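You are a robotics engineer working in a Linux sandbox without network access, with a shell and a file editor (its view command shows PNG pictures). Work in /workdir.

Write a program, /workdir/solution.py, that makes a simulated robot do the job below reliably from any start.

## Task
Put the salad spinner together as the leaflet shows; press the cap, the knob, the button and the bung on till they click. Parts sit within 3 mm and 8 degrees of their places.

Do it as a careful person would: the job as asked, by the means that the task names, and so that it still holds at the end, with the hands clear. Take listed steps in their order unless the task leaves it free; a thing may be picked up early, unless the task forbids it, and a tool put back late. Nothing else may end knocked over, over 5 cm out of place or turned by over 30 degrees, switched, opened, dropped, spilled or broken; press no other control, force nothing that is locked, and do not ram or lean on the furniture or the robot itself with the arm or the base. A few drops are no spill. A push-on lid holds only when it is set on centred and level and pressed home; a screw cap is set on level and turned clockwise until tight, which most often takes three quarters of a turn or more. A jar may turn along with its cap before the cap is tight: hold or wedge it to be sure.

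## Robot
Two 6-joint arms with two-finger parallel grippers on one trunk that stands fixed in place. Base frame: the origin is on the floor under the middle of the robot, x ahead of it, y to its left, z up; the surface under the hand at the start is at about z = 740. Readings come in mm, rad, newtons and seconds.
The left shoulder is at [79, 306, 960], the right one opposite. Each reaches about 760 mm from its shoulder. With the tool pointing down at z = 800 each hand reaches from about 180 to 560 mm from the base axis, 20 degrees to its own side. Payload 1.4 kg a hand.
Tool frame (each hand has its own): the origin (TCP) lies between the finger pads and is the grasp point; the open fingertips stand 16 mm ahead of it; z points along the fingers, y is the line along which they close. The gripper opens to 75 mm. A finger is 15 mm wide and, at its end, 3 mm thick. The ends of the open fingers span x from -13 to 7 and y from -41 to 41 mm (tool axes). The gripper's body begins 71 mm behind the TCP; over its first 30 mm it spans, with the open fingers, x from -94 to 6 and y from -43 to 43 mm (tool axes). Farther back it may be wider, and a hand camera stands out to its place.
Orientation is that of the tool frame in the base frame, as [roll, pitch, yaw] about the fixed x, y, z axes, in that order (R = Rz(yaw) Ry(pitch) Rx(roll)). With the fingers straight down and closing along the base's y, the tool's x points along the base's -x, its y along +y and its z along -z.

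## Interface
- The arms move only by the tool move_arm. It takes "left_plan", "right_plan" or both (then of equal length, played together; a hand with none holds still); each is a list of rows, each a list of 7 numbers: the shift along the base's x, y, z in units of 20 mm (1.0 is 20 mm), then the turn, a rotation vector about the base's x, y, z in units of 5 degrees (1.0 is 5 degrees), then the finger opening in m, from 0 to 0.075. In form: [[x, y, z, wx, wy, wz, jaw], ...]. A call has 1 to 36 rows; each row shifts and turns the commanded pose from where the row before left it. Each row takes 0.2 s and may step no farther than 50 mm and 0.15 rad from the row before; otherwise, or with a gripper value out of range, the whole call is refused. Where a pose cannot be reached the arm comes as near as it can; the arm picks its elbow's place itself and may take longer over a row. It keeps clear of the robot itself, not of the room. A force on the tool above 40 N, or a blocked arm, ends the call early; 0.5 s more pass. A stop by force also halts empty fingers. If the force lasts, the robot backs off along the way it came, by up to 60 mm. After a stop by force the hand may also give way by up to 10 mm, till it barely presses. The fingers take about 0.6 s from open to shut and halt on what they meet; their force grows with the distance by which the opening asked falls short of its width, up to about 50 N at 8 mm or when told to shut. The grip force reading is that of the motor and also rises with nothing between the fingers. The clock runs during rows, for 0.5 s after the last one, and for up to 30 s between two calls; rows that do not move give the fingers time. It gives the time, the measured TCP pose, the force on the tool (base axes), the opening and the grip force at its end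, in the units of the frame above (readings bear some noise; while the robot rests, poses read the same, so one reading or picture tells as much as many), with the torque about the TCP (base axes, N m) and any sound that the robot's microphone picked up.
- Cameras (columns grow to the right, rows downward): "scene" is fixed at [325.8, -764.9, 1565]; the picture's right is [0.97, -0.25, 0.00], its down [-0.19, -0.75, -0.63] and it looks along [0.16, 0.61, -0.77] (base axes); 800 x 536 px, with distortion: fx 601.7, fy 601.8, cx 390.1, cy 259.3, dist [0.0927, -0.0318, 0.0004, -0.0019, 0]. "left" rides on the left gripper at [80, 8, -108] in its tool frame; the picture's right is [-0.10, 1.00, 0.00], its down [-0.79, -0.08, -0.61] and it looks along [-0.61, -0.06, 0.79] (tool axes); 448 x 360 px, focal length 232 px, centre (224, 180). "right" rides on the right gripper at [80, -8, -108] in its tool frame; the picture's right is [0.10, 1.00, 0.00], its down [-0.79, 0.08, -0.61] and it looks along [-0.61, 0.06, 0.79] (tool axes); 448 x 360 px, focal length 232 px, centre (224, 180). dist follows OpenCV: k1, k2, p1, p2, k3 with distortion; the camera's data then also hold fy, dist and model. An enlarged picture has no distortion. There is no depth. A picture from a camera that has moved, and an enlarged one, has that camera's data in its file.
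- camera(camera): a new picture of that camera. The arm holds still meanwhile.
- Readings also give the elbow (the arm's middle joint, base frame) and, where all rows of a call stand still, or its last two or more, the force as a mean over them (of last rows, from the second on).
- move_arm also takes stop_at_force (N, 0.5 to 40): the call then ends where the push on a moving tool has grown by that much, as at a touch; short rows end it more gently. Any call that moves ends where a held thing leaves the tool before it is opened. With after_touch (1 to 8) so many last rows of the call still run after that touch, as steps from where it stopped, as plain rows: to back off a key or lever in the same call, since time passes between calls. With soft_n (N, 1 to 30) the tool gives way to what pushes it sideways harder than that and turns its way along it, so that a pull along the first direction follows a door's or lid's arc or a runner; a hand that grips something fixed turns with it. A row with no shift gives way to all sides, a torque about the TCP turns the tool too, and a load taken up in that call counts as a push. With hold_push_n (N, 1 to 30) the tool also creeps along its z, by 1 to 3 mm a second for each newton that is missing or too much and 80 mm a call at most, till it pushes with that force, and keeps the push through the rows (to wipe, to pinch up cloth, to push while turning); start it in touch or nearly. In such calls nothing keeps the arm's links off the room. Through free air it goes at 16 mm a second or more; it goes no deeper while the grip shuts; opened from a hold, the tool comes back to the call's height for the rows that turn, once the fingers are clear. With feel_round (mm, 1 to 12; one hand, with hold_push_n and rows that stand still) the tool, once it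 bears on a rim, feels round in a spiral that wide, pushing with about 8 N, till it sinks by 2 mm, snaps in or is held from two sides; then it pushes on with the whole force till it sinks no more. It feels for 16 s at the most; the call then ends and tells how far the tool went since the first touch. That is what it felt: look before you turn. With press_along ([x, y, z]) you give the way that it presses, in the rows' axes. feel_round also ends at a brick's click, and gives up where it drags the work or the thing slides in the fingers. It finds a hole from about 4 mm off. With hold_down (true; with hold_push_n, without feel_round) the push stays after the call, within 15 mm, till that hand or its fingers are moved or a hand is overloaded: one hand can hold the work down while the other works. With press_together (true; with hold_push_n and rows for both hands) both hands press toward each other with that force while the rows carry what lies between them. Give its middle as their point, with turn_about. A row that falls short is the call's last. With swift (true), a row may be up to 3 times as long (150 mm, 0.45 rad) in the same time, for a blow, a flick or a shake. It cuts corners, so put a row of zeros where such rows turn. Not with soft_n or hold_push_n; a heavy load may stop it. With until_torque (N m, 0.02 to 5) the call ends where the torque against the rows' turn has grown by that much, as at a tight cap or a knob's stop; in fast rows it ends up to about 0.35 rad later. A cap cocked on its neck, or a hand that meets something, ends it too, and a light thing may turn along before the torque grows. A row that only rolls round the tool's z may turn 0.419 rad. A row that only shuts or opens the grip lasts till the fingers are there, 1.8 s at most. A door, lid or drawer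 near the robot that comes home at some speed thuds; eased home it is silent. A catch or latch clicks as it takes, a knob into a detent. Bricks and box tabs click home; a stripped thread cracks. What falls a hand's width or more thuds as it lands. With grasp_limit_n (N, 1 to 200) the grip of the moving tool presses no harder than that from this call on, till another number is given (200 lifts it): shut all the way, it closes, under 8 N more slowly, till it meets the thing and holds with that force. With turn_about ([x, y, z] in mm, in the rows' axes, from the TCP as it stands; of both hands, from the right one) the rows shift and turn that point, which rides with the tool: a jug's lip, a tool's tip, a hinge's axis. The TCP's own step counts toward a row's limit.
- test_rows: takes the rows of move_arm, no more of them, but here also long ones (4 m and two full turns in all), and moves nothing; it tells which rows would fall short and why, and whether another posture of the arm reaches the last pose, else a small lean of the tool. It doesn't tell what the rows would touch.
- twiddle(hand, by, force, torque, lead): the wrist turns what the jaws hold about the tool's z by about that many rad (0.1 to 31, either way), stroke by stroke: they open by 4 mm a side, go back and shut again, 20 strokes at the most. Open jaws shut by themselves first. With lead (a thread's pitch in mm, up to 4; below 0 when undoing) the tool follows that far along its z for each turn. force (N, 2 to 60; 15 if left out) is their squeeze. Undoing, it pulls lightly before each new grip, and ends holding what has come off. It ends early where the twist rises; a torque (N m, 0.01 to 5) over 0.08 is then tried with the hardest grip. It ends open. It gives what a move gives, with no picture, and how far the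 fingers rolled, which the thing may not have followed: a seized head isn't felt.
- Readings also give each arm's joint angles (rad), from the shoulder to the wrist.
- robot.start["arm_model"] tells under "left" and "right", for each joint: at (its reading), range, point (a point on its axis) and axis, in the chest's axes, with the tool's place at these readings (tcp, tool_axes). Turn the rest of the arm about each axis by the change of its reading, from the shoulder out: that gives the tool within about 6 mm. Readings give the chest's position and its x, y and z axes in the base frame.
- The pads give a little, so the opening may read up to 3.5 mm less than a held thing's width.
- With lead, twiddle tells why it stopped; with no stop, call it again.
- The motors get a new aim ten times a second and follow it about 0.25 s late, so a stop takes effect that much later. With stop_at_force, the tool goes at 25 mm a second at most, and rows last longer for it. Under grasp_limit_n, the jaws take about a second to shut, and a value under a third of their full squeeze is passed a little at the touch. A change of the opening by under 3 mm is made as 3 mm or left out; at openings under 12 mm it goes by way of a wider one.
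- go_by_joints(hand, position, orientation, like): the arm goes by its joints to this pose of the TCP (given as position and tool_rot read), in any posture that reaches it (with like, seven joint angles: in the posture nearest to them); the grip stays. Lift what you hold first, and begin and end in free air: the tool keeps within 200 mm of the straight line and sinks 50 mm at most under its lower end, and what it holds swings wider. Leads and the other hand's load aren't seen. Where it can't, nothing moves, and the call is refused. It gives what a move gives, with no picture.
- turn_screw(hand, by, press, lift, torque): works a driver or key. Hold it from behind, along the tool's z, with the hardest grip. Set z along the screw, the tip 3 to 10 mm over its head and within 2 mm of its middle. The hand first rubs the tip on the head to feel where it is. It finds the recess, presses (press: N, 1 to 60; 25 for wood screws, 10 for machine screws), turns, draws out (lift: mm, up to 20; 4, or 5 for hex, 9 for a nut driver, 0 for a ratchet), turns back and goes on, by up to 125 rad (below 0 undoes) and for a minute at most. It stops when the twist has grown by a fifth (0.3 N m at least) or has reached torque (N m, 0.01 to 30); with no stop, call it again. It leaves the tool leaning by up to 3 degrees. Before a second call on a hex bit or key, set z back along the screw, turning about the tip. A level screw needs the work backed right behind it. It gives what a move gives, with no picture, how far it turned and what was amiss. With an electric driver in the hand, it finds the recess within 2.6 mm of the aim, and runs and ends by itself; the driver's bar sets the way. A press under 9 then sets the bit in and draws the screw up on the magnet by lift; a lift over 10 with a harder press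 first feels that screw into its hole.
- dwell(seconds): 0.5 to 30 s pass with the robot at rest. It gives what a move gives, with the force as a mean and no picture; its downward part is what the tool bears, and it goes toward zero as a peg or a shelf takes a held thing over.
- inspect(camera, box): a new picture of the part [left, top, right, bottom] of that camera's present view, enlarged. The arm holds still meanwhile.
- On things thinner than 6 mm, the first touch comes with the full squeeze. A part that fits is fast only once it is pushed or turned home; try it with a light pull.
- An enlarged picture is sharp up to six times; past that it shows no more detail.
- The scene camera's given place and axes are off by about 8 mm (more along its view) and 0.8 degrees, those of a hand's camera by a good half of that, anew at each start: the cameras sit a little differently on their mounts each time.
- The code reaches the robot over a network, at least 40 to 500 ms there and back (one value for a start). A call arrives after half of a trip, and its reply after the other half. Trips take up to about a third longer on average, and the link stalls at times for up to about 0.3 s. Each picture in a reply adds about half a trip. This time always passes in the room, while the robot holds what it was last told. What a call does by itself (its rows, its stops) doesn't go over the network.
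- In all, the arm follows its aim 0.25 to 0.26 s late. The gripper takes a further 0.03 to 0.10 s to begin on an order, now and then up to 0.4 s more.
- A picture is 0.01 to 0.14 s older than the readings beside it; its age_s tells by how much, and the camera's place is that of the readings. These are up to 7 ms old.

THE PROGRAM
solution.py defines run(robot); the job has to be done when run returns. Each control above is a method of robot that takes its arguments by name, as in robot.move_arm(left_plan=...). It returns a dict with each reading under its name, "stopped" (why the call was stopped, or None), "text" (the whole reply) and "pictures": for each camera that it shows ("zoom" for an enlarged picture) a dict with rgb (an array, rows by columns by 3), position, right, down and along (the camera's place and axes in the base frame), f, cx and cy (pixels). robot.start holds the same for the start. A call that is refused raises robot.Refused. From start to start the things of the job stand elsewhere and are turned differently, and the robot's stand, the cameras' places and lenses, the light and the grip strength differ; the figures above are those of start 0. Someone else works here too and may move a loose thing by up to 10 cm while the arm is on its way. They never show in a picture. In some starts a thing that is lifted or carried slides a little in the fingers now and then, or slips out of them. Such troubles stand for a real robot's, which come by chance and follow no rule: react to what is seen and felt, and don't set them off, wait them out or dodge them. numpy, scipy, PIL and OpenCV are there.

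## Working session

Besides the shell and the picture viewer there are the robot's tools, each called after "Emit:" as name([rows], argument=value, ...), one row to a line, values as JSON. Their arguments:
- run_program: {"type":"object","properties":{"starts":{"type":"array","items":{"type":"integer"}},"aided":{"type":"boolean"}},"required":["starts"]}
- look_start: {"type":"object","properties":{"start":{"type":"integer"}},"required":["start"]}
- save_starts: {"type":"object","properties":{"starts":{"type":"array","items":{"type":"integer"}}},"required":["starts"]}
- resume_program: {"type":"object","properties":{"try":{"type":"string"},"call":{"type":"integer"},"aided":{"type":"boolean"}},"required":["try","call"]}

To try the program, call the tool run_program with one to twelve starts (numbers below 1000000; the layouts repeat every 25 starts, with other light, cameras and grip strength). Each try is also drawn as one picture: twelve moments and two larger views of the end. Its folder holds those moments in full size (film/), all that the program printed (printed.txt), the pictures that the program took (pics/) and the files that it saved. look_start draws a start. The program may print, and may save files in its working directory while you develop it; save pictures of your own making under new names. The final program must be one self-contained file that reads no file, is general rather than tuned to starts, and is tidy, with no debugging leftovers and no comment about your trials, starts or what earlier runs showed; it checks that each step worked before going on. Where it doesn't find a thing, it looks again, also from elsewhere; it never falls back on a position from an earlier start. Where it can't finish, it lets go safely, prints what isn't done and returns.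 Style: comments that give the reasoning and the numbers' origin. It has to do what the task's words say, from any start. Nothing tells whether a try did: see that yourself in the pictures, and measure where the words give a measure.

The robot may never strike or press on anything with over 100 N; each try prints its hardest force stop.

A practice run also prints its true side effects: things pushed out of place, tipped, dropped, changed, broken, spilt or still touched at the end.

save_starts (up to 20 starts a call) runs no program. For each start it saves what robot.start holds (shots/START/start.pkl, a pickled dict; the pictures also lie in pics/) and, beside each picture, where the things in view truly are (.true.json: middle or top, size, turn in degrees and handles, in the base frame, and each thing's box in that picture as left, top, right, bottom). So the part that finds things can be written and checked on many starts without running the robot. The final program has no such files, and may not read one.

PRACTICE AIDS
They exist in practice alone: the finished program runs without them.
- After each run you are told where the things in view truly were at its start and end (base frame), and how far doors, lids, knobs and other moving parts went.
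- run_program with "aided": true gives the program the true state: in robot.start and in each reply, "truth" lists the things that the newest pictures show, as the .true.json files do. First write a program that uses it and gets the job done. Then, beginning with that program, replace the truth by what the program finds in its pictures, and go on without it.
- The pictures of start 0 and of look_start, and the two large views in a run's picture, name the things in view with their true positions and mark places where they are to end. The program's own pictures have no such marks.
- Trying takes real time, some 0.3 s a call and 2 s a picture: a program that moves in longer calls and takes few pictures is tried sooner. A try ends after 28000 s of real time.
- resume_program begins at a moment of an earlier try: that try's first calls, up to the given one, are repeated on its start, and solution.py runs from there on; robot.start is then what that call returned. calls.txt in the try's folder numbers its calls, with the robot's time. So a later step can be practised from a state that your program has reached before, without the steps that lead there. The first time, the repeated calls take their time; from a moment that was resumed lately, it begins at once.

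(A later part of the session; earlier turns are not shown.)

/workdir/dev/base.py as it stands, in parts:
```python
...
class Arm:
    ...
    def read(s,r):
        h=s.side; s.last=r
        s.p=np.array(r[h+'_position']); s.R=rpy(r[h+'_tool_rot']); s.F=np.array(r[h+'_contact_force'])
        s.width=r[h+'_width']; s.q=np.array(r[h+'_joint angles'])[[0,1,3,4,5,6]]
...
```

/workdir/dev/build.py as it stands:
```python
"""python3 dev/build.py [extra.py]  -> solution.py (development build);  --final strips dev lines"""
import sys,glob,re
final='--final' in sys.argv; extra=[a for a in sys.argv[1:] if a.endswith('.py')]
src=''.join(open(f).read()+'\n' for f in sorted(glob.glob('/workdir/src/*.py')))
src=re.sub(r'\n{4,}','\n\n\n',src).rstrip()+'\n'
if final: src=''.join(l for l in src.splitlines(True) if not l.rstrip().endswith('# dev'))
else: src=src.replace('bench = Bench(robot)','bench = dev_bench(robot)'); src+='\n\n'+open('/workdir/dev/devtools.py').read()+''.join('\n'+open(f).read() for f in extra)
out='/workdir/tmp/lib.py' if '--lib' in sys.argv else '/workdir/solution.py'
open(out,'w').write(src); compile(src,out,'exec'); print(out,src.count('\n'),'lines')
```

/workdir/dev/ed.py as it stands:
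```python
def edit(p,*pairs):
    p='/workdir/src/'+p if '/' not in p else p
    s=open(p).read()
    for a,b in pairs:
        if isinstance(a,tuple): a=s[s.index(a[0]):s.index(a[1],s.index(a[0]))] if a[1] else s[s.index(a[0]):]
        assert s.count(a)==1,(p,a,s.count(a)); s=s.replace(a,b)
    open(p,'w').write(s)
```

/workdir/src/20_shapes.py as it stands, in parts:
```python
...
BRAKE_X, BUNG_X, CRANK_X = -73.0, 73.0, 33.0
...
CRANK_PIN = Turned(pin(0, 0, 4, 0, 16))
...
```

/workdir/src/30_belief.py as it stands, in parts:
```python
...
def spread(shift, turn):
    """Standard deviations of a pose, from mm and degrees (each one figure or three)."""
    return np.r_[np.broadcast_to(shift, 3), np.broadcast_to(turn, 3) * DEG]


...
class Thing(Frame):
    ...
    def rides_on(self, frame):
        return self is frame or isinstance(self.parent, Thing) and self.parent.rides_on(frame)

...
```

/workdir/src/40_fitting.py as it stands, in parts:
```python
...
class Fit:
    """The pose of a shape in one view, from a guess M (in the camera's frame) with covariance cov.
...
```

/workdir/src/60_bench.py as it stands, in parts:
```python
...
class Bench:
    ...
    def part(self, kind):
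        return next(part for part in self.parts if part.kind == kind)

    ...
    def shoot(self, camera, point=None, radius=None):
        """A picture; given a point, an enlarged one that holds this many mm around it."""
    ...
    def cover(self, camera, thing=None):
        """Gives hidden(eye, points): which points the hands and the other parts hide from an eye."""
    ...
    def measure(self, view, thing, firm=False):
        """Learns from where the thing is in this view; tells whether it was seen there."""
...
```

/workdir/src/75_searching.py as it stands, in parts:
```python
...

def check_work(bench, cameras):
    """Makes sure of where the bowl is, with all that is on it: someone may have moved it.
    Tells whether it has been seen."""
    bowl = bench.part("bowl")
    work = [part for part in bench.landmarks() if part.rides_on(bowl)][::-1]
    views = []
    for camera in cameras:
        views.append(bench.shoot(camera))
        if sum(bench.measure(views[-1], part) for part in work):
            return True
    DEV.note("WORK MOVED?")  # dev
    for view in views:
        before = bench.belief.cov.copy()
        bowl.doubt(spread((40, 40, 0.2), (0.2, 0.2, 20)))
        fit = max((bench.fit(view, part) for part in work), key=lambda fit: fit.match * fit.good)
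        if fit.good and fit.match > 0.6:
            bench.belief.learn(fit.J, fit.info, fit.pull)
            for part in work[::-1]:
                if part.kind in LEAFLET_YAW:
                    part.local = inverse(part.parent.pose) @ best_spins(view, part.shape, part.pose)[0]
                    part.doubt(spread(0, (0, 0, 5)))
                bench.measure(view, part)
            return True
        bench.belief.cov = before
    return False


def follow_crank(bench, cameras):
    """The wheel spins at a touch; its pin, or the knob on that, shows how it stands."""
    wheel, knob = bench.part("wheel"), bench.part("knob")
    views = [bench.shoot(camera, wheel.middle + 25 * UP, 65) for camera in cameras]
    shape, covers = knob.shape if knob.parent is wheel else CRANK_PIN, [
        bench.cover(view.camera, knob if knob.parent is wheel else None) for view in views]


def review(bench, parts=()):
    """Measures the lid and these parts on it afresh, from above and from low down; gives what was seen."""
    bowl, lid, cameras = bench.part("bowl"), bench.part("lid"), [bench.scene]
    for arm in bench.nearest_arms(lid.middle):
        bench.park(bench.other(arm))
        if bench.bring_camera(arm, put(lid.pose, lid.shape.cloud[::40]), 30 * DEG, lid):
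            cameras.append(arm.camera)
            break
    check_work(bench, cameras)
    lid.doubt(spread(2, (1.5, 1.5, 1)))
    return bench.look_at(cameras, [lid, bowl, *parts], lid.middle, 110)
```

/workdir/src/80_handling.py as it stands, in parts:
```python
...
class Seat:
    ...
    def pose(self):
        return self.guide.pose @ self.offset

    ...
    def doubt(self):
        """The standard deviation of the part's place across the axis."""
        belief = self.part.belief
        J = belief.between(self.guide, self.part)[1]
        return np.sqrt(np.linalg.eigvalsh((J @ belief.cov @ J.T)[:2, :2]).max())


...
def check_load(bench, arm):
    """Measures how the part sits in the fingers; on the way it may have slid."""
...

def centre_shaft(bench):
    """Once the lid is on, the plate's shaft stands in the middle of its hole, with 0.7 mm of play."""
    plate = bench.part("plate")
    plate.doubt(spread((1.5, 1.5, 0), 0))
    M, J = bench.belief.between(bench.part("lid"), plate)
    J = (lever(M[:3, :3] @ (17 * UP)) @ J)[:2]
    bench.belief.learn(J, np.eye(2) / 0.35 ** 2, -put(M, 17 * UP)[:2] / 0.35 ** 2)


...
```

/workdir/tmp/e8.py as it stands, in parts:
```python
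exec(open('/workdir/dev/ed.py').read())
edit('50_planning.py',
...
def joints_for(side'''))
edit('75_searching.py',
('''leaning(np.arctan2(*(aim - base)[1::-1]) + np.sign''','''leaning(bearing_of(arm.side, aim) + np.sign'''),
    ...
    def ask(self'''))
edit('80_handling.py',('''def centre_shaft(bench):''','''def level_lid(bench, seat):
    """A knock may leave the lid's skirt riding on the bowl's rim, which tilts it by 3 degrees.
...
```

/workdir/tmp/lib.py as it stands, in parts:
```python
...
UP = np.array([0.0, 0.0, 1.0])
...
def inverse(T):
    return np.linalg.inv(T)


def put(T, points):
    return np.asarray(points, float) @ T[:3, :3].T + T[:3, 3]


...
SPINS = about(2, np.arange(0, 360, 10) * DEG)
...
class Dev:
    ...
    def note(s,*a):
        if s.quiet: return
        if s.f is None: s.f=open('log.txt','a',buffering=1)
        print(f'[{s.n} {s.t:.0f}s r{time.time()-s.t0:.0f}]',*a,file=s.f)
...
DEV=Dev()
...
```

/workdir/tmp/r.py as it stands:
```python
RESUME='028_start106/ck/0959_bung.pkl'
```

```bash
cd /workdir && cat > tmp/e.py <<'EOF'
exec(open('/workdir/dev/ed.py').read())
edit('75_searching.py',(('def follow_crank(bench, cameras):','def review(bench'),'''def follow_crank(bench, cameras):
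    """The wheel spins at a touch; its pin, or the knob on that, shows how it stands."""
    wheel, knob = bench.part("wheel"), bench.part("knob")
    if not (wheel.known and wheel.rides_on(bench.part("bowl"))):
        return
    crank, shape = (knob, knob.shape) if knob.parent is wheel else (wheel, CRANK_PIN)
    views = [bench.shoot(camera, wheel.middle + 25 * UP, 65) for camera in cameras]
    covers = [bench.cover(view.camera, crank) for view in views]

    def merit(spin):
        """The mm of outline that are found beyond the 60 % that clutter may give."""
        total = 0.0
        for view, hidden in zip(views, covers):
            eye = view.camera.pose
            fit = Fit(view, shape, inverse(eye) @ wheel.pose @ spin @ pose((CRANK_X, 0, 25)),
                      np.diag(spread(2, 0.3) ** 2), lambda points: hidden(eye[:3, 3], put(eye, points)), starts=1)
            total += (fit.match - 0.6) * fit.length * (fit.count >= 8)
        return total

    here = merit(SPINS[0])
    DEV.note("CRANK here", here)  # dev
    if here < 5:
        merits = [merit(spin) for spin in SPINS]
        DEV.note("CRANK best", np.argmax(merits) * 10, max(merits))  # dev
        if max(merits) > max(here + 10, 5):
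            wheel.local = wheel.local @ SPINS[np.argmax(merits)]
            wheel.doubt(spread(0, (0, 0, 7)))
            for view in views:
                bench.measure(view, crank)


'''),
('''    check_work(bench, cameras)
    lid.doubt(''','''    check_work(bench, cameras)
    follow_crank(bench, cameras)
    lid.doubt('''))
edit('80_handling.py',('''            centre_shaft(bench)
        check_load(bench, arm)
''','''            centre_shaft(bench)
        check_load(bench, arm)
        follow_crank(bench, self.cameras)
'''))
EOF
python3 tmp/e.py && sed -n 140,190p src/75_searching.py && cat src/40_fitting.py | sed -n 60,220p
```

```text
            bench.belief.learn(fit.J, fit.info, fit.pull)
            for part in work[::-1]:
                if part.kind in LEAFLET_YAW:
                    part.local = inverse(part.parent.pose) @ best_spins(view, part.shape, part.pose)[0]
                    part.doubt(spread(0, (0, 0, 5)))
                bench.measure(view, part)
            return True
        bench.belief.cov = before
    return False


def follow_crank(bench, cameras):
    """The wheel spins at a touch; its pin, or the knob on that, shows how it stands."""
    wheel, knob = bench.part("wheel"), bench.part("knob")
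    if not (wheel.known and wheel.rides_on(bench.part("bowl"))):
        return
    crank, shape = (knob, knob.shape) if knob.parent is wheel else (wheel, CRANK_PIN)
    views = [bench.shoot(camera, wheel.middle + 25 * UP, 65) for camera in cameras]
    covers = [bench.cover(view.camera, crank) for view in views]

    def merit(spin):
        """The mm of outline that are found beyond the 60 % that clutter may give."""
        total = 0.0
        for view, hidden in zip(views, covers):
            eye = view.camera.pose
            fit = Fit(view, shape, inverse(eye) @ wheel.pose @ spin @ pose((CRANK_X, 0, 25)),
                      np.diag(spread(2, 0.3) ** 2), lambda points: hidden(eye[:3, 3], put(eye, points)), starts=1)
            total += (fit.match - 0.6) * fit.length * (fit.count >= 8)
        return total

    here = merit(SPINS[0])
    DEV.note("CRANK here", here)  # dev
    if here < 5:
        merits = [merit(spin) for spin in SPINS]
        DEV.note("CRANK best", np.argmax(merits) * 10, max(merits))  # dev
        if max(merits) > max(here + 10, 5):
            wheel.local = wheel.local @ SPINS[np.argmax(merits)]
            wheel.doubt(spread(0, (0, 0, 7)))
            for view in views:
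                bench.measure(view, crank)


def review(bench, parts=()):
    """Measures the lid and these parts on it afresh, from above and from low down; gives what was seen."""
    bowl, lid, cameras = bench.part("bowl"), bench.part("lid"), [bench.scene]
    for arm in bench.nearest_arms(lid.middle):
        bench.park(bench.other(arm))
        if bench.bring_camera(arm, put(lid.pose, lid.shape.cloud[::40]), 30 * DEG, lid):
            cameras.append(arm.camera)
            break
    check_work(bench, cameras)
        before, here, after, sure = (a[np.arange(len(u)), best] for a in (before, here, after, sure))
        between = (before - after) / np.minimum(before - 2 * here + after, -1e-9)
        return steps[2:-2][best] + 0.35 * sigma * np.clip(between, -1, 1), sure

    @functools.lru_cache(2)
    def grain(self, sigma):
        """Which way the edges run at this blur: the cosine and sine of twice their normal's angle,
        fading where they are faint. The two maps are smaller than the picture by the scale given last."""
        scale = max(1.0, sigma / 1.3)
        image = cv2.resize(self.blurred(sigma), None, fx=1 / scale, fy=1 / scale, interpolation=cv2.INTER_LINEAR)
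        image = np.log(image) @ TONES
        gx, gy = (cv2.Sobel(image, -1, i, 1 - i, scale=sigma / scale / 8) for i in (1, 0))
        xx, xy, yy = (gx * gx).sum(2), (gx * gy).sum(2), (gy * gy).sum(2)
        return (xx - yy) / (xx + yy + FAINT ** 2), 2 * xy / (xx + yy + FAINT ** 2), scale

    def agreement(self, u, normals, sigma):
        """How well each row of pixels lies on edges with these normals, from -1 to 1."""
        *maps, scale = self.grain(sigma)
        at = np.float32((u + 0.5) / scale - 0.5)
        straight, slanted = (cv2.remap(image, at[..., 0], at[..., 1], cv2.INTER_LINEAR) for image in maps)
        a, b = normals.T
        return (straight * (a * a - b * b) + slanted * 2 * a * b).mean(-1)

    def best_shifts(self, u, normals, cov, sigma, count):
        """The shifts that lay most of these pixels on edges that run their way."""
        *maps, scale = self.grain(sigma)
        r = int(min(3.5 * np.sqrt(np.diag(cov).max()) / scale + 2, 60))
        straight, slanted = (np.pad(image, r + 1) for image in maps)
        score = np.zeros((2 * r + 1, 2 * r + 1), np.float32)
        for (x, y), (a, b) in zip(np.round((u + 0.5) / scale + 0.5).astype(int), normals):
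            window = np.s_[y:y + 2 * r + 1, x:x + 2 * r + 1]
            score += (a * a - b * b) * straight[window] + 2 * a * b * slanted[window]
        shifts = np.moveaxis(np.mgrid[-r:r + 1, -r:r + 1][::-1], 0, -1) * scale
        score = score / len(u) - 0.012 * (shifts @ inverse(cov + np.eye(2) * scale ** 2) * shifts).sum(-1)
        peaks = (score == cv2.dilate(score, np.ones((3, 3)))) & (score > score.max() - 0.15)
        return shifts[peaks][np.argsort(-score[peaks])[:count]]


def nothing_hidden(points):
    return np.zeros(len(points), bool)


class Fit:
    """The pose of a shape in one view, from a guess M (in the camera's frame) with covariance cov.

    hidden(points) tells which points other things cover. `match` is the share of the
    shape's edges that were found, `count` how many were looked for; `info` and `pull` are
    the measurement of the step from M."""

    def __init__(self, view, shape, M, cov, hidden, starts=3, thorough=False):
        self.view, self.shape, self.guess, self.hidden = view, shape, M, hidden
        self.depth = max(norm(put(M, shape.middle)), 50)
        self.px = view.f / self.depth  # pixels to the mm
        self.fine = max(2.0, 0.5 * self.px)  # the shapes are good to some tenths of a mm
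        self.cov = cov + np.diag(spread(0.1, 0.05) ** 2)
        self.match, self.merit, self.count, self.surprise, self.pose = 0.0, -np.inf, 0, 0.0, M
        u, normals, motion, _ = self.sample(M, 5)
        if len(u) < 8:
            return
        # Of the doubt, a mere shift is searched for, and the rest sets how far to feel.
        shift = motion.mean(0)
        shift_cov = shift @ self.cov @ shift.T
        gain = self.cov @ shift.T @ inverse(shift_cov)
        across = np.einsum("ni,nij->nj", normals, motion)
        rest = np.sqrt(np.mean((across @ (self.cov - gain @ shift @ self.cov) * across).sum(1)))
        reach = np.clip(2.5 * rest, 1.5 * self.fine, 24)
        shifts = [np.zeros(2)]
        if np.sqrt(np.trace(shift_cov)) > 0.6 * self.fine:
            u, normals, _, _ = self.sample(M, max(4, reach))
            if len(u) >= 8:
                shifts = view.best_shifts(u, normals, shift_cov, max(1, reach / 4), starts)
        for start in shifts:
            self.refine(gain @ start, reach)
        if thorough and self.match < 0.75:
            for step in self.swarm(np.sqrt(np.mean((across @ self.cov * across).sum(1)))):
                self.refine(step, min(reach, 2.5 * self.fine))

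    @property
    def good(self):
        # A shape laid on mere wood grain and shadows finds a third of its edges at the most.
        return self.match > 0.5 and self.count >= 14 and self.surprise < 25

    @property
    def length(self):
        """How many mm of edges were looked for."""
        return self.count * max(4, self.fine) / self.px

    def swarm(self, width):
        """A few steps that lay the shape on edges, bred from many drawn at random from the doubt,
        which spreads the edges by `width` pixels. This finds what a turn or a change of distance
        has put out of the reach of refine()."""
        M, random = self.guess, np.random.default_rng(0)
        points, normals = self.visible(M, 4)[0], self.sample(M, 4)[1]
        points, normals = points[::len(points) // 120 + 1] - M[:3, 3], normals[::len(points) // 120 + 1]
        root, trials = np.linalg.cholesky(self.cov), np.zeros((1, 6))
        for scatter in 1.3, 0.4, 0.2, 0.1, 0.05:
            trials = np.repeat(trials, 1600 // len(trials), 0) + scatter * random.normal(size=(1600, 6))
            steps = trials @ root.T
            moved = points @ Rotation.from_rotvec(steps[:, 3:]).as_matrix().mT + (M[:3, 3] + steps[:, :3])[:, None]
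            u = self.view.pixels(moved)
            score = self.view.agreement(u, normals, np.clip(0.3 * scatter * width, 1, 6)) - 0.004 * norm(trials) ** 2
            best = []  # the likeliest, but no two alike
            for i in np.argsort(-score)[:300]:
                apart = np.abs(((u[best] - u[i]) * normals).sum(-1)).mean(-1)
                if len(best) < 40 and np.all(apart > max(0.25 * scatter * width, 0.7 * self.fine)):
                    best.append(i)
            trials = trials[np.resize(best, 40)]
        return steps[best[:4]]

    def visible(self, M, gap):
        """The shape's edges as the view shows them at M, in the camera's frame."""
        points, tangents, outward = self.shape.edges(inverse(M)[:3, 3], gap / self.px)
        points = put(M, points)
        keep = self.view.shows(points)
        if keep.any():
            keep[keep] = ~self.hidden(points[keep])
        return points[keep], tangents[keep] @ M[:3, :3].T, outward[keep] @ M[:3, :3].T

    def sample(self, M, gap):
        """Pixels on the shape's edges, their normals, their motion with a step of M, and
        whether the normal points out of (1) or into (-1) an outline."""
        points, tangents, outward = self.visible(M, gap)
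        slide = np.concatenate([np.tile(np.eye(2), (len(points), 1, 1)),
                                -points[:, :2, None] / points[:, 2:, None]], 2) * self.view.f / points[:, 2:, None]
        normals = unit(np.einsum("nij,nj->ni", slide, tangents))[:, ::-1] * [1, -1]
        motion = np.concatenate([slide, np.cross((points - M[:3, 3])[:, None], slide)], 2)
        return self.view.pixels(points), normals, motion, np.sign(np.einsum("ni,nij,nj->n", normals, slide, outward))

    def refine(self, step, reach):
        # A seventh unknown takes up the blur and glare that swell an outline, by half a pixel or so.
        x, prior = np.r_[step, 0], np.diag(np.full(7, 1 / 0.55 ** 2))
        prior[:6, :6] = inverse(self.cov)
        rounds = int(np.ceil(np.log(reach / self.fine) / np.log(1.5))) + 1
        for reach in [*np.geomspace(reach, self.fine, rounds), self.fine]:
            u, normals, motion, outward = self.sample(nudged(self.guess, x[:6]), max(4, reach))
            if len(u) < 8:
                return
            J = np.c_[np.einsum("ni,nij->nj", normals, motion), outward]
            found, sure = self.view.nearest_edges(u, normals, reach)
            value = found + J[:, :6] @ x[:6]
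            # Neighbouring points share their errors, so they count as 40 at the most.
            worth = sure * min(0.5, 40 / len(u)) / (reach / 5) ** 2
            for _ in range(4):
                miss = (value - J @ x) / (reach / 3)
                weight = worth / (1 + miss ** 2) ** 2
                info, pull = J.T @ (J * weight[:, None]), J.T @ (weight * value)
                x = np.linalg.solve(info + prior, pull)
        match = np.mean(sure / (1 + miss ** 4))
        merit = match - 0.01 * x @ prior @ x
        if merit > self.merit:
            self.match, self.merit, self.count, self.pose = match, merit, len(u), nudged(self.guess, x[:6])
            swell = info[:6, 6] / (info[6, 6] + prior[6, 6])
            info, pull = info[:6, :6] - np.outer(swell, info[6, :6]), pull[:6] - swell * pull[6]
            # No picture is trusted beyond the shape's own errors and a fifth of a pixel.
            side, line = 0.07 + 0.2 / self.px, unit(put(self.guess, self.shape.middle))
            floor = np.diag(np.r_[[side] * 3, [2 * side / self.shape.size] * 3] ** 2)
            floor[:3, :3] += np.outer(line, line) * (0.5 * side * self.depth / self.shape.size) ** 2
            soften = inverse(np.eye(6) + info @ floor)
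            self.info, self.pull = soften @ info, soften @ pull
            step = np.linalg.solve(self.info + prior[:6, :6], self.pull)
            self.surprise = step @ prior[:6, :6] @ step
```

```bash
cd /workdir && echo "RESUME='032_start132/ck/0846_end.pkl'" > tmp/r.py && python3 dev/build.py tmp/r.py && tail -3 runs/032_start132/calls.txt && sed -n 844,848p runs/032_start132/calls.txt | cut -c1-150
```

```text
/workdir/solution.py 2769 lines
852 958.4 s inspect
853 959.7 s test_rows
854 964.3 s move_arm
844 952.7 s move_arm
845 952.8 s inspect
846 952.9 s inspect
847 954.5 s test_rows
848 957.7 s move_arm
```

Emit:
resume_program(try="032_start132", call=846, aided=true)

```text
start 132: the program ran to its end; ended at 965 s after 10 calls; force stops 0; side effects: none; picture: runs/033_start132/film.png
truly, at the start (base frame, mm): spinner bowl middle [520.0, 39.0, 790.0], turned -88.0 degrees; spinner basket middle [634.0, 405.0, 787.0], turned 38.0 degrees; drive plate middle [392.0, 240.0, 785.0], turned -87.0 degrees; spinner lid middle [570.0, -283.0, 761.0], turned -90.0 degrees; small gear middle [637.0, -100.0, 757.0], turned 159.0 degrees; planet gear middle [573.0, -128.0, 757.0], turned -90.0 degrees; planet gear middle [496.0, -99.0, 757.0], turned 11.0 degrees; planet gear middle [375.0, -98.0, 757.0], turned 111.0 degrees; crank wheel middle [384.0, -292.0, 768.0], turned 93.0 degrees; spacer collar middle [433.0, -208.0, 752.0], turned -90.0 degrees; brake plunger middle [572.0, 156.0, 751.0], turned -50.0 degrees; centre cap middle [418.0, -399.0, 752.0], turned -49.0 degrees; crank knob middle [653.0, 80.0, 751.0], turned -103.0 degrees; brake button middle [404.0, 476.0, 757.0], turned -76.0 degrees; bung middle [452.0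, 403.0, 759.0], turned -180.0 degrees; gear board middle [508.0, -238.0, 744.0], turned -90.0 degrees
truly, at the end (base frame, mm): spinner bowl middle [415.0, 43.0, 790.0], turned -89.0 degrees; spinner lid middle [415.0, 43.0, 846.0], turned -82.0 degrees; crank wheel middle [416.0, 43.0, 864.0], turned -52.0 degrees; spacer collar middle [416.0, 43.0, 885.0], turned -32.0 degrees; centre cap middle [416.0, 43.0, 898.0], turned 75.0 degrees; crank knob middle [437.0, 17.0, 894.0], turned -78.0 degrees; brake button middle [405.0, 115.0, 861.0], turned 172.0 degrees; bung middle [426.0, -29.0, 858.0], turned 138.0 degrees; checked napkin middle [437.0, -520.0, 764.0], its own corners [[418.0, -581.0, 741.0], [520.0, -510.0, 742.0], [496.0, -580.0, 788.0], [342.0, -532.0, 741.0]], 17% lying open
The salad spinner is put together.
```

```bash
cd /workdir && grep -E "CRANK|END" runs/033_start132/log.txt | cut -c1-200; python3 dev/build.py
```

```text
[852 957s r1202] CRANK here -161.93667795268613
[852 957s r1203] CRANK best 70 107.0873239530775
[854 957s r1206] END wheel True [0.14 0.1  0.36]
[854 957s r1206] END cap True [0.16 0.02 0.05]
[854 957s r1206] END knob True [0.67 0.27 0.08]
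[854 957s r1206] END button True [ 0.07 -0.12  0.31]
[854 957s r1206] END bung True [0.03 0.   0.32]
[854 957s r1206] END lid tilt 0.40613315424561386 [ 0.68 -0.64  0.53]
/workdir/solution.py 2767 lines
```

Emit:
run_program(starts=[140,143,145,146,147,127], aided=true)

```text
start 140: the program ran to its end; ended at 1051 s after 878 calls; force stops 0; side effects: none; picture: runs/034_start140/film.png
truly, at the start (base frame, mm): spinner bowl middle [508.0, 140.0, 790.0], turned -90.0 degrees; spinner basket middle [665.0, 466.0, 787.0], turned -24.0 degrees; drive plate middle [379.0, 360.0, 785.0], turned -61.0 degrees; spinner lid middle [570.0, -183.0, 761.0], turned -90.0 degrees; small gear middle [638.0, -28.0, 757.0], turned -90.0 degrees; planet gear middle [597.0, -42.0, 757.0], turned -3.0 degrees; planet gear middle [330.0, -43.0, 754.0], turned -88.0 degrees; planet gear middle [383.0, 8.0, 757.0], turned 112.0 degrees; crank wheel middle [400.0, -213.0, 768.0], turned -90.0 degrees; spacer collar middle [443.0, -47.0, 752.0], turned -105.0 degrees; brake plunger middle [661.0, 199.0, 751.0], turned -114.0 degrees; centre cap middle [385.0, -109.0, 755.0], turned 96.0 degrees; crank knob middle [608.0, 284.0, 759.0], turned -78.0 degrees; brake button middle [468.0, 517.0, 759.0], turned -101.0 degrees; bung middle [383.0, 513.0, 759.0], turned -90.0 degrees; checked napkin middle [437.0, -421.0, 765.0], its own corners [[418.0, -481.0, 741.0], [520.0, -410.0, 742.0], [496.0, -481.0, 787.0], [344.0, -435.0, 741.0]], 17% lying open
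truly, at the end (base frame, mm): spinner bowl middle [508.0, 140.0, 790.0], turned -90.0 degrees; spinner lid middle [507.0, 140.0, 846.0], turned -87.0 degrees; crank wheel middle [507.0, 142.0, 864.0], turned -147.0 degrees; spacer collar middle [508.0, 141.0, 885.0], turned -107.0 degrees; centre cap middle [507.0, 141.0, 898.0], turned 120.0 degrees; crank knob middle [479.0, 123.0, 894.0], turned -157.0 degrees; brake button middle [504.0, 213.0, 861.0], turned 173.0 degrees; bung middle [510.0, 67.0, 858.0], turned -108.0 degrees; checked napkin middle [437.0, -421.0, 765.0], its own corners [[418.0, -481.0, 741.0], [520.0, -410.0, 742.0], [496.0, -481.0, 787.0], [344.0, -435.0, 741.0]], 17% lying open
The salad spinner is put together.

start 143: the program ran to its end; ended at 958 s after 853 calls; force stops 0; side effects: none; picture: runs/034_start143/film.png
truly, at the start (base frame, mm): spinner bowl middle [469.0, -62.0, 790.0], turned -87.0 degrees; spinner basket middle [572.0, 292.0, 787.0], turned 9.0 degrees; drive plate middle [363.0, 153.0, 785.0], turned -93.0 degrees; spinner lid middle [520.0, -383.0, 761.0], turned -90.0 degrees; small gear middle [618.0, -206.0, 757.0], turned -155.0 degrees; planet gear middle [552.0, -232.0, 757.0], turned 119.0 degrees; planet gear middle [450.0, -206.0, 757.0], turned 141.0 degrees; planet gear middle [312.0, -194.0, 757.0], turned -33.0 degrees; crank wheel middle [350.0, -413.0, 768.0], turned -90.0 degrees; spacer collar middle [349.0, -254.0, 752.0], turned 179.0 degrees; brake plunger middle [527.0, 89.0, 759.0], turned -63.0 degrees; centre cap middle [439.0, -262.0, 755.0], turned 97.0 degrees; crank knob middle [591.0, 88.0, 759.0], turned 68.0 degrees; brake button middle [327.0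, 279.0, 759.0], turned -72.0 degrees; bung middle [329.0, 355.0, 759.0], turned -61.0 degrees; gear board middle [458.0, -338.0, 744.0], turned -90.0 degrees
truly, at the end (base frame, mm): spinner bowl middle [469.0, -62.0, 790.0], turned -87.0 degrees; spinner lid middle [469.0, -61.0, 846.0], turned -83.0 degrees; crank wheel middle [469.0, -61.0, 864.0], turned -139.0 degrees; spacer collar middle [469.0, -61.0, 885.0], turned -166.0 degrees; centre cap middle [469.0, -61.0, 898.0], turned 111.0 degrees; crank knob middle [444.0, -83.0, 894.0], turned 158.0 degrees; brake button middle [460.0, 12.0, 861.0], turned -85.0 degrees; bung middle [477.0, -133.0, 857.0], turned -146.0 degrees; checked napkin middle [387.0, -621.0, 765.0], its own corners [[368.0, -681.0, 741.0], [470.0, -610.0, 742.0], [446.0, -681.0, 787.0], [294.0, -635.0, 741.0]], 17% lying open
The salad spinner is put together.

start 145: the program ran to its end; ended at 990 s after 843 calls; force stops 0; side effects: none; picture: runs/034_start145/film.png
truly, at the start (base frame, mm): spinner bowl middle [510.0, 42.0, 790.0], turned -95.0 degrees; spinner basket middle [632.0, 419.0, 787.0], turned 148.0 degrees; drive plate middle [432.0, 258.0, 785.0], turned -88.0 degrees; spinner lid middle [570.0, -283.0, 761.0], turned -90.0 degrees; small gear middle [648.0, -99.0, 757.0], turned -120.0 degrees; planet gear middle [573.0, -128.0, 757.0], turned -90.0 degrees; planet gear middle [346.0, -137.0, 757.0], turned -32.0 degrees; planet gear middle [485.0, -103.0, 757.0], turned 81.0 degrees; crank wheel middle [399.0, -303.0, 768.0], turned -170.0 degrees; spacer collar middle [492.0, -152.0, 752.0], turned 67.0 degrees; brake plunger middle [630.0, 84.0, 751.0], turned -71.0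 degrees; centre cap middle [378.0, -198.0, 755.0], turned -90.0 degrees; crank knob middle [632.0, 118.0, 751.0], turned -30.0 degrees; brake button middle [460.0, 481.0, 757.0], turned -86.0 degrees; bung middle [360.0, 465.0, 759.0], turned -176.0 degrees; gear board middle [508.0, -238.0, 744.0], turned -90.0 degrees
truly, at the end (base frame, mm): spinner bowl middle [403.0, 32.0, 790.0], turned -99.0 degrees; spinner lid middle [403.0, 33.0, 846.0], turned -91.0 degrees; crank wheel middle [403.0, 34.0, 864.0], turned -140.0 degrees; spacer collar middle [403.0, 33.0, 885.0], turned 106.0 degrees; centre cap middle [403.0, 33.0, 898.0], turned -78.0 degrees; crank knob middle [377.0, 12.0, 894.0], turned 103.0 degrees; brake button middle [404.0, 106.0, 861.0], turned 164.0 degrees; bung middle [402.0, -40.0, 857.0], turned 113.0 degrees; checked napkin middle [437.0, -521.0, 765.0], its own corners [[418.0, -581.0, 741.0], [520.0, -509.0, 742.0], [496.0, -581.0, 787.0], [345.0, -535.0, 741.0]], 17% lying open
The salad spinner is put together.

start 146: the program ran to its end; ended at 1058 s after 839 calls; force stops 0; side effects: none; picture: runs/034_start146/film.png
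truly, at the start (base frame, mm): spinner bowl middle [510.0, 33.0, 790.0], turned -88.0 degrees; spinner basket middle [646.0, 408.0, 787.0], turned -12.0 degrees; drive plate middle [363.0, 236.0, 785.0], turned 9.0 degrees; spinner lid middle [570.0, -283.0, 761.0], turned -90.0 degrees; small gear middle [668.0, -93.0, 757.0], turned -177.0 degrees; planet gear middle [579.0, -104.0, 757.0], turned -160.0 degrees; planet gear middle [353.0, -164.0, 757.0], turned 78.0 degrees; planet gear middle [416.0, -103.0, 757.0], turned -7.0 degrees; crank wheel middle [366.0, -303.0, 768.0], turned -154.0 degrees; spacer collar middle [437.0, -171.0, 752.0], turned 64.0 degrees; brake plunger middle [638.0, 80.0, 751.0], turned 89.0 degrees; centre cap middle [427.0, -211.0, 755.0], turned 175.0 degrees; crank knob middle [592.0, 177.0, 758.0], turned -104.0 degrees; brake button middle [438.0, 384.0, 759.0], turned -28.0 degrees; bung middle [367.0, 441.0, 759.0], turned -69.0 degrees; gear board middle [508.0, -238.0, 744.0], turned -90.0 degrees
truly, at the end (base frame, mm): spinner bowl middle [393.0, 47.0, 790.0], turned -91.0 degrees; spinner lid middle [393.0, 49.0, 846.0], turned -90.0 degrees; crank wheel middle [393.0, 49.0, 864.0], turned -142.0 degrees; centre cap middle [394.0, 49.0, 898.0], turned -136.0 degrees; crank knob middle [367.0, 28.0, 894.0], turned 147.0 degrees; brake button middle [393.0, 122.0, 861.0], turned -108.0 degrees; bung middle [393.0, -24.0, 857.0], turned -129.0 degrees; checked napkin middle [437.0, -521.0, 765.0], its own corners [[418.0, -581.0, 741.0], [520.0, -510.0, 742.0], [496.0, -581.0, 787.0], [344.0, -535.0, 741.0]], 17% lying open
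The salad spinner is put together.

start 147: the program ran to its end; ended at 1295 s after 853 calls; force stops 0; side effects: none; picture: runs/034_start147/film.png
truly, at the start (base frame, mm): spinner bowl middle [408.0, -10.0, 790.0], turned -90.0 degrees; spinner basket middle [486.0, 330.0, 787.0], turned -90.0 degrees; drive plate middle [330.0, 206.0, 785.0], turned -90.0 degrees; spinner lid middle [470.0, -333.0, 761.0], turned -90.0 degrees; small gear middle [516.0, -180.0, 757.0], turned 3.0 degrees; planet gear middle [613.0, -326.0, 749.0], turned -171.0 degrees; planet gear middle [320.0, -130.0, 755.0], turned 74.0 degrees; planet gear middle [397.0, -150.0, 757.0], turned 160.0 degrees; crank wheel middle [247.0, -374.0, 768.0], turned -173.0 degrees; spacer collar middle [327.0, -202.0, 752.0], turned 35.0 degrees; brake plunger middle [560.0, 55.0, 751.0], turned -144.0 degrees; centre cap middle [278.0, -248.0, 755.0], turned -90.0 degrees; crank knob middle [465.0, 110.0, 754.0], turned -139.0 degrees; brake button middle [370.0, 353.0, 759.0], turned 154.0 degrees; bung middle [283.0, 417.0, 759.0], turned -156.0 degrees; gear board middle [408.0, -288.0, 744.0], turned -90.0 degrees
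truly, at the end (base frame, mm): spinner bowl middle [408.0, -10.0, 790.0], turned -90.0 degrees; spinner lid middle [408.0, -10.0, 846.0], turned -90.0 degrees; crank wheel middle [408.0, -10.0, 864.0], turned 180.0 degrees; spacer collar middle [408.0, -10.0, 885.0], turned 28.0 degrees; centre cap middle [408.0, -10.0, 898.0], turned -43.0 degrees; crank knob middle [374.0, -10.0, 894.0], turned -163.0 degrees; brake button middle [408.0, 63.0, 861.0], turned 94.0 degrees; bung middle [408.0, -83.0, 858.0], turned 73.0 degrees; checked napkin middle [337.0, -571.0, 765.0], its own corners [[318.0, -631.0, 741.0], [420.0, -560.0, 742.0], [396.0, -631.0, 787.0], [244.0, -585.0, 741.0]], 17% lying open
Fitting the plate: the plate is not where it was.
The salad spinner is put together.

start 127: the program ran to its end; ended at 1181 s after 909 calls; force stops 0; side effects: none; picture: runs/034_start127/film.png
truly, at the start (base frame, mm): spinner bowl middle [408.0, -10.0, 790.0], turned -90.0 degrees; spinner basket middle [561.0, 340.0, 787.0], turned -28.0 degrees; drive plate middle [313.0, 210.0, 785.0], turned -93.0 degrees; spinner lid middle [470.0, -333.0, 761.0], turned -90.0 degrees; small gear middle [556.0, -153.0, 757.0], turned 175.0 degrees; planet gear middle [473.0, -178.0, 757.0], turned -90.0 degrees; planet gear middle [397.0, -182.0, 757.0], turned -167.0 degrees; planet gear middle [255.0, -156.0, 757.0], turned -92.0 degrees; crank wheel middle [287.0, -393.0, 768.0], turned -69.0 degrees; spacer collar middle [328.0, -244.0, 752.0], turned -99.0 degrees; brake plunger middle [484.0, 135.0, 759.0], turned -175.0 degrees; centre cap middle [283.0, -224.0, 755.0], turned 143.0 degrees; crank knob middle [530.0, 51.0, 751.0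], turned 105.0 degrees; brake button middle [292.0, 431.0, 757.0], turned -109.0 degrees; bung middle [253.0, 359.0, 759.0], turned -158.0 degrees; gear board middle [408.0, -288.0, 744.0], turned -90.0 degrees
truly, at the end (base frame, mm): spinner bowl middle [408.0, -10.0, 790.0], turned -90.0 degrees; spinner lid middle [407.0, -10.0, 846.0], turned -85.0 degrees; crank wheel middle [407.0, -9.0, 864.0], turned -139.0 degrees; spacer collar middle [407.0, -10.0, 885.0], turned -110.0 degrees; centre cap middle [408.0, -10.0, 898.0], turned -159.0 degrees; crank knob middle [381.0, -31.0, 894.0], turned 101.0 degrees; brake button middle [401.0, 63.0, 861.0], turned 99.0 degrees; bung middle [413.0, -83.0, 858.0], turned -24.0 degrees; checked napkin middle [337.0, -571.0, 765.0], its own corners [[318.0, -631.0, 741.0], [420.0, -559.0, 742.0], [396.0, -631.0, 787.0], [245.0, -585.0, 741.0]], 17% lying open
Fitting the planet: the planet is not where it was.
Fitting the planet: the planet does not go down to its place.
The salad spinner is put together.
```

```bash
cd /workdir; for s in 140 143 145 146 147 127; do echo "## $s"; grep -E "TROUBLE|WORK|ENTRY|CAUGHT|SHOVE|MET|LEAVING|stopped|CRANK best" runs/034_start$s/log.txt | cut -c1-130; done; grep -n "LEAFLET_YAW" src/*.py; grep -E "CRANK here" runs/034_start14[06]/log.txt | cut -c1-100 | awk '{print $NF}' | xargs printf "%.0f "
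```

```text
## 140
[323 393s r555] CAUGHT
[577 699s r1009] CRANK best 0 4.377028864311421
## 143
[164 196s r275] WORK MOVED?
[577 650s r965] MET SOMETHING 2.055673416178468
## 145
[450 542s r810] CAUGHT
[743 878s r1431] ENTRY FAILED
## 146
[171 233s r318] WORK MOVED?
[174 241s r327] LEAVING ROOM
[219 276s r383] CAUGHT
## 147
[99 161s r215] TROUBLE the plate is not where it was
[159 252s r314] WORK MOVED?
[161 261s r324] move l 30 [ 418.03 -448.32   -4.05] -> [ 501.8  118.  1024.8] F [-1.7  0.3 -1.9] w 75.0 0.0 stopped in row 30 (lef
[540 825s r1025] CRANK best 350 5.90324232682015
[609 935s r1183] MET SOMETHING 1.126781457924021
## 127
[259 338s r475] TROUBLE the planet is not where it was
[311 413s r573] CAUGHT
[318 421s r589] CAUGHT
[325 431s r613] TROUBLE the planet does not go down to its place
[515 678s r973] CAUGHT
src/50_planning.py:83:        own, holds = Obstacles([SHAPES[self.kind].cloud]), self.holds[:None if self.kind in LEAFLET_YAW else 1]
src/50_planning.py:84:        widest = 8 if self.kind in LEAFLET_YAW else LEAST_GAP  # well away from the sockets and pins
src/50_planning.py:90:LEAFLET_YAW = {"lid": -90 * DEG, "wheel": -140 * DEG}  # as seen "from above"; both spin freely
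src/50_planning.py:240:    yaw = LEAFLET_YAW.get(part.kind)
src/70_finding.py:135:            if tried and kind in LEAFLET_YAW:  # only the edges tell the yaw
src/75_searching.py:142:                if part.kind in LEAFLET_YAW:
12 4 18 102 106 61 77 14 11 23 118 83 61 108 
```

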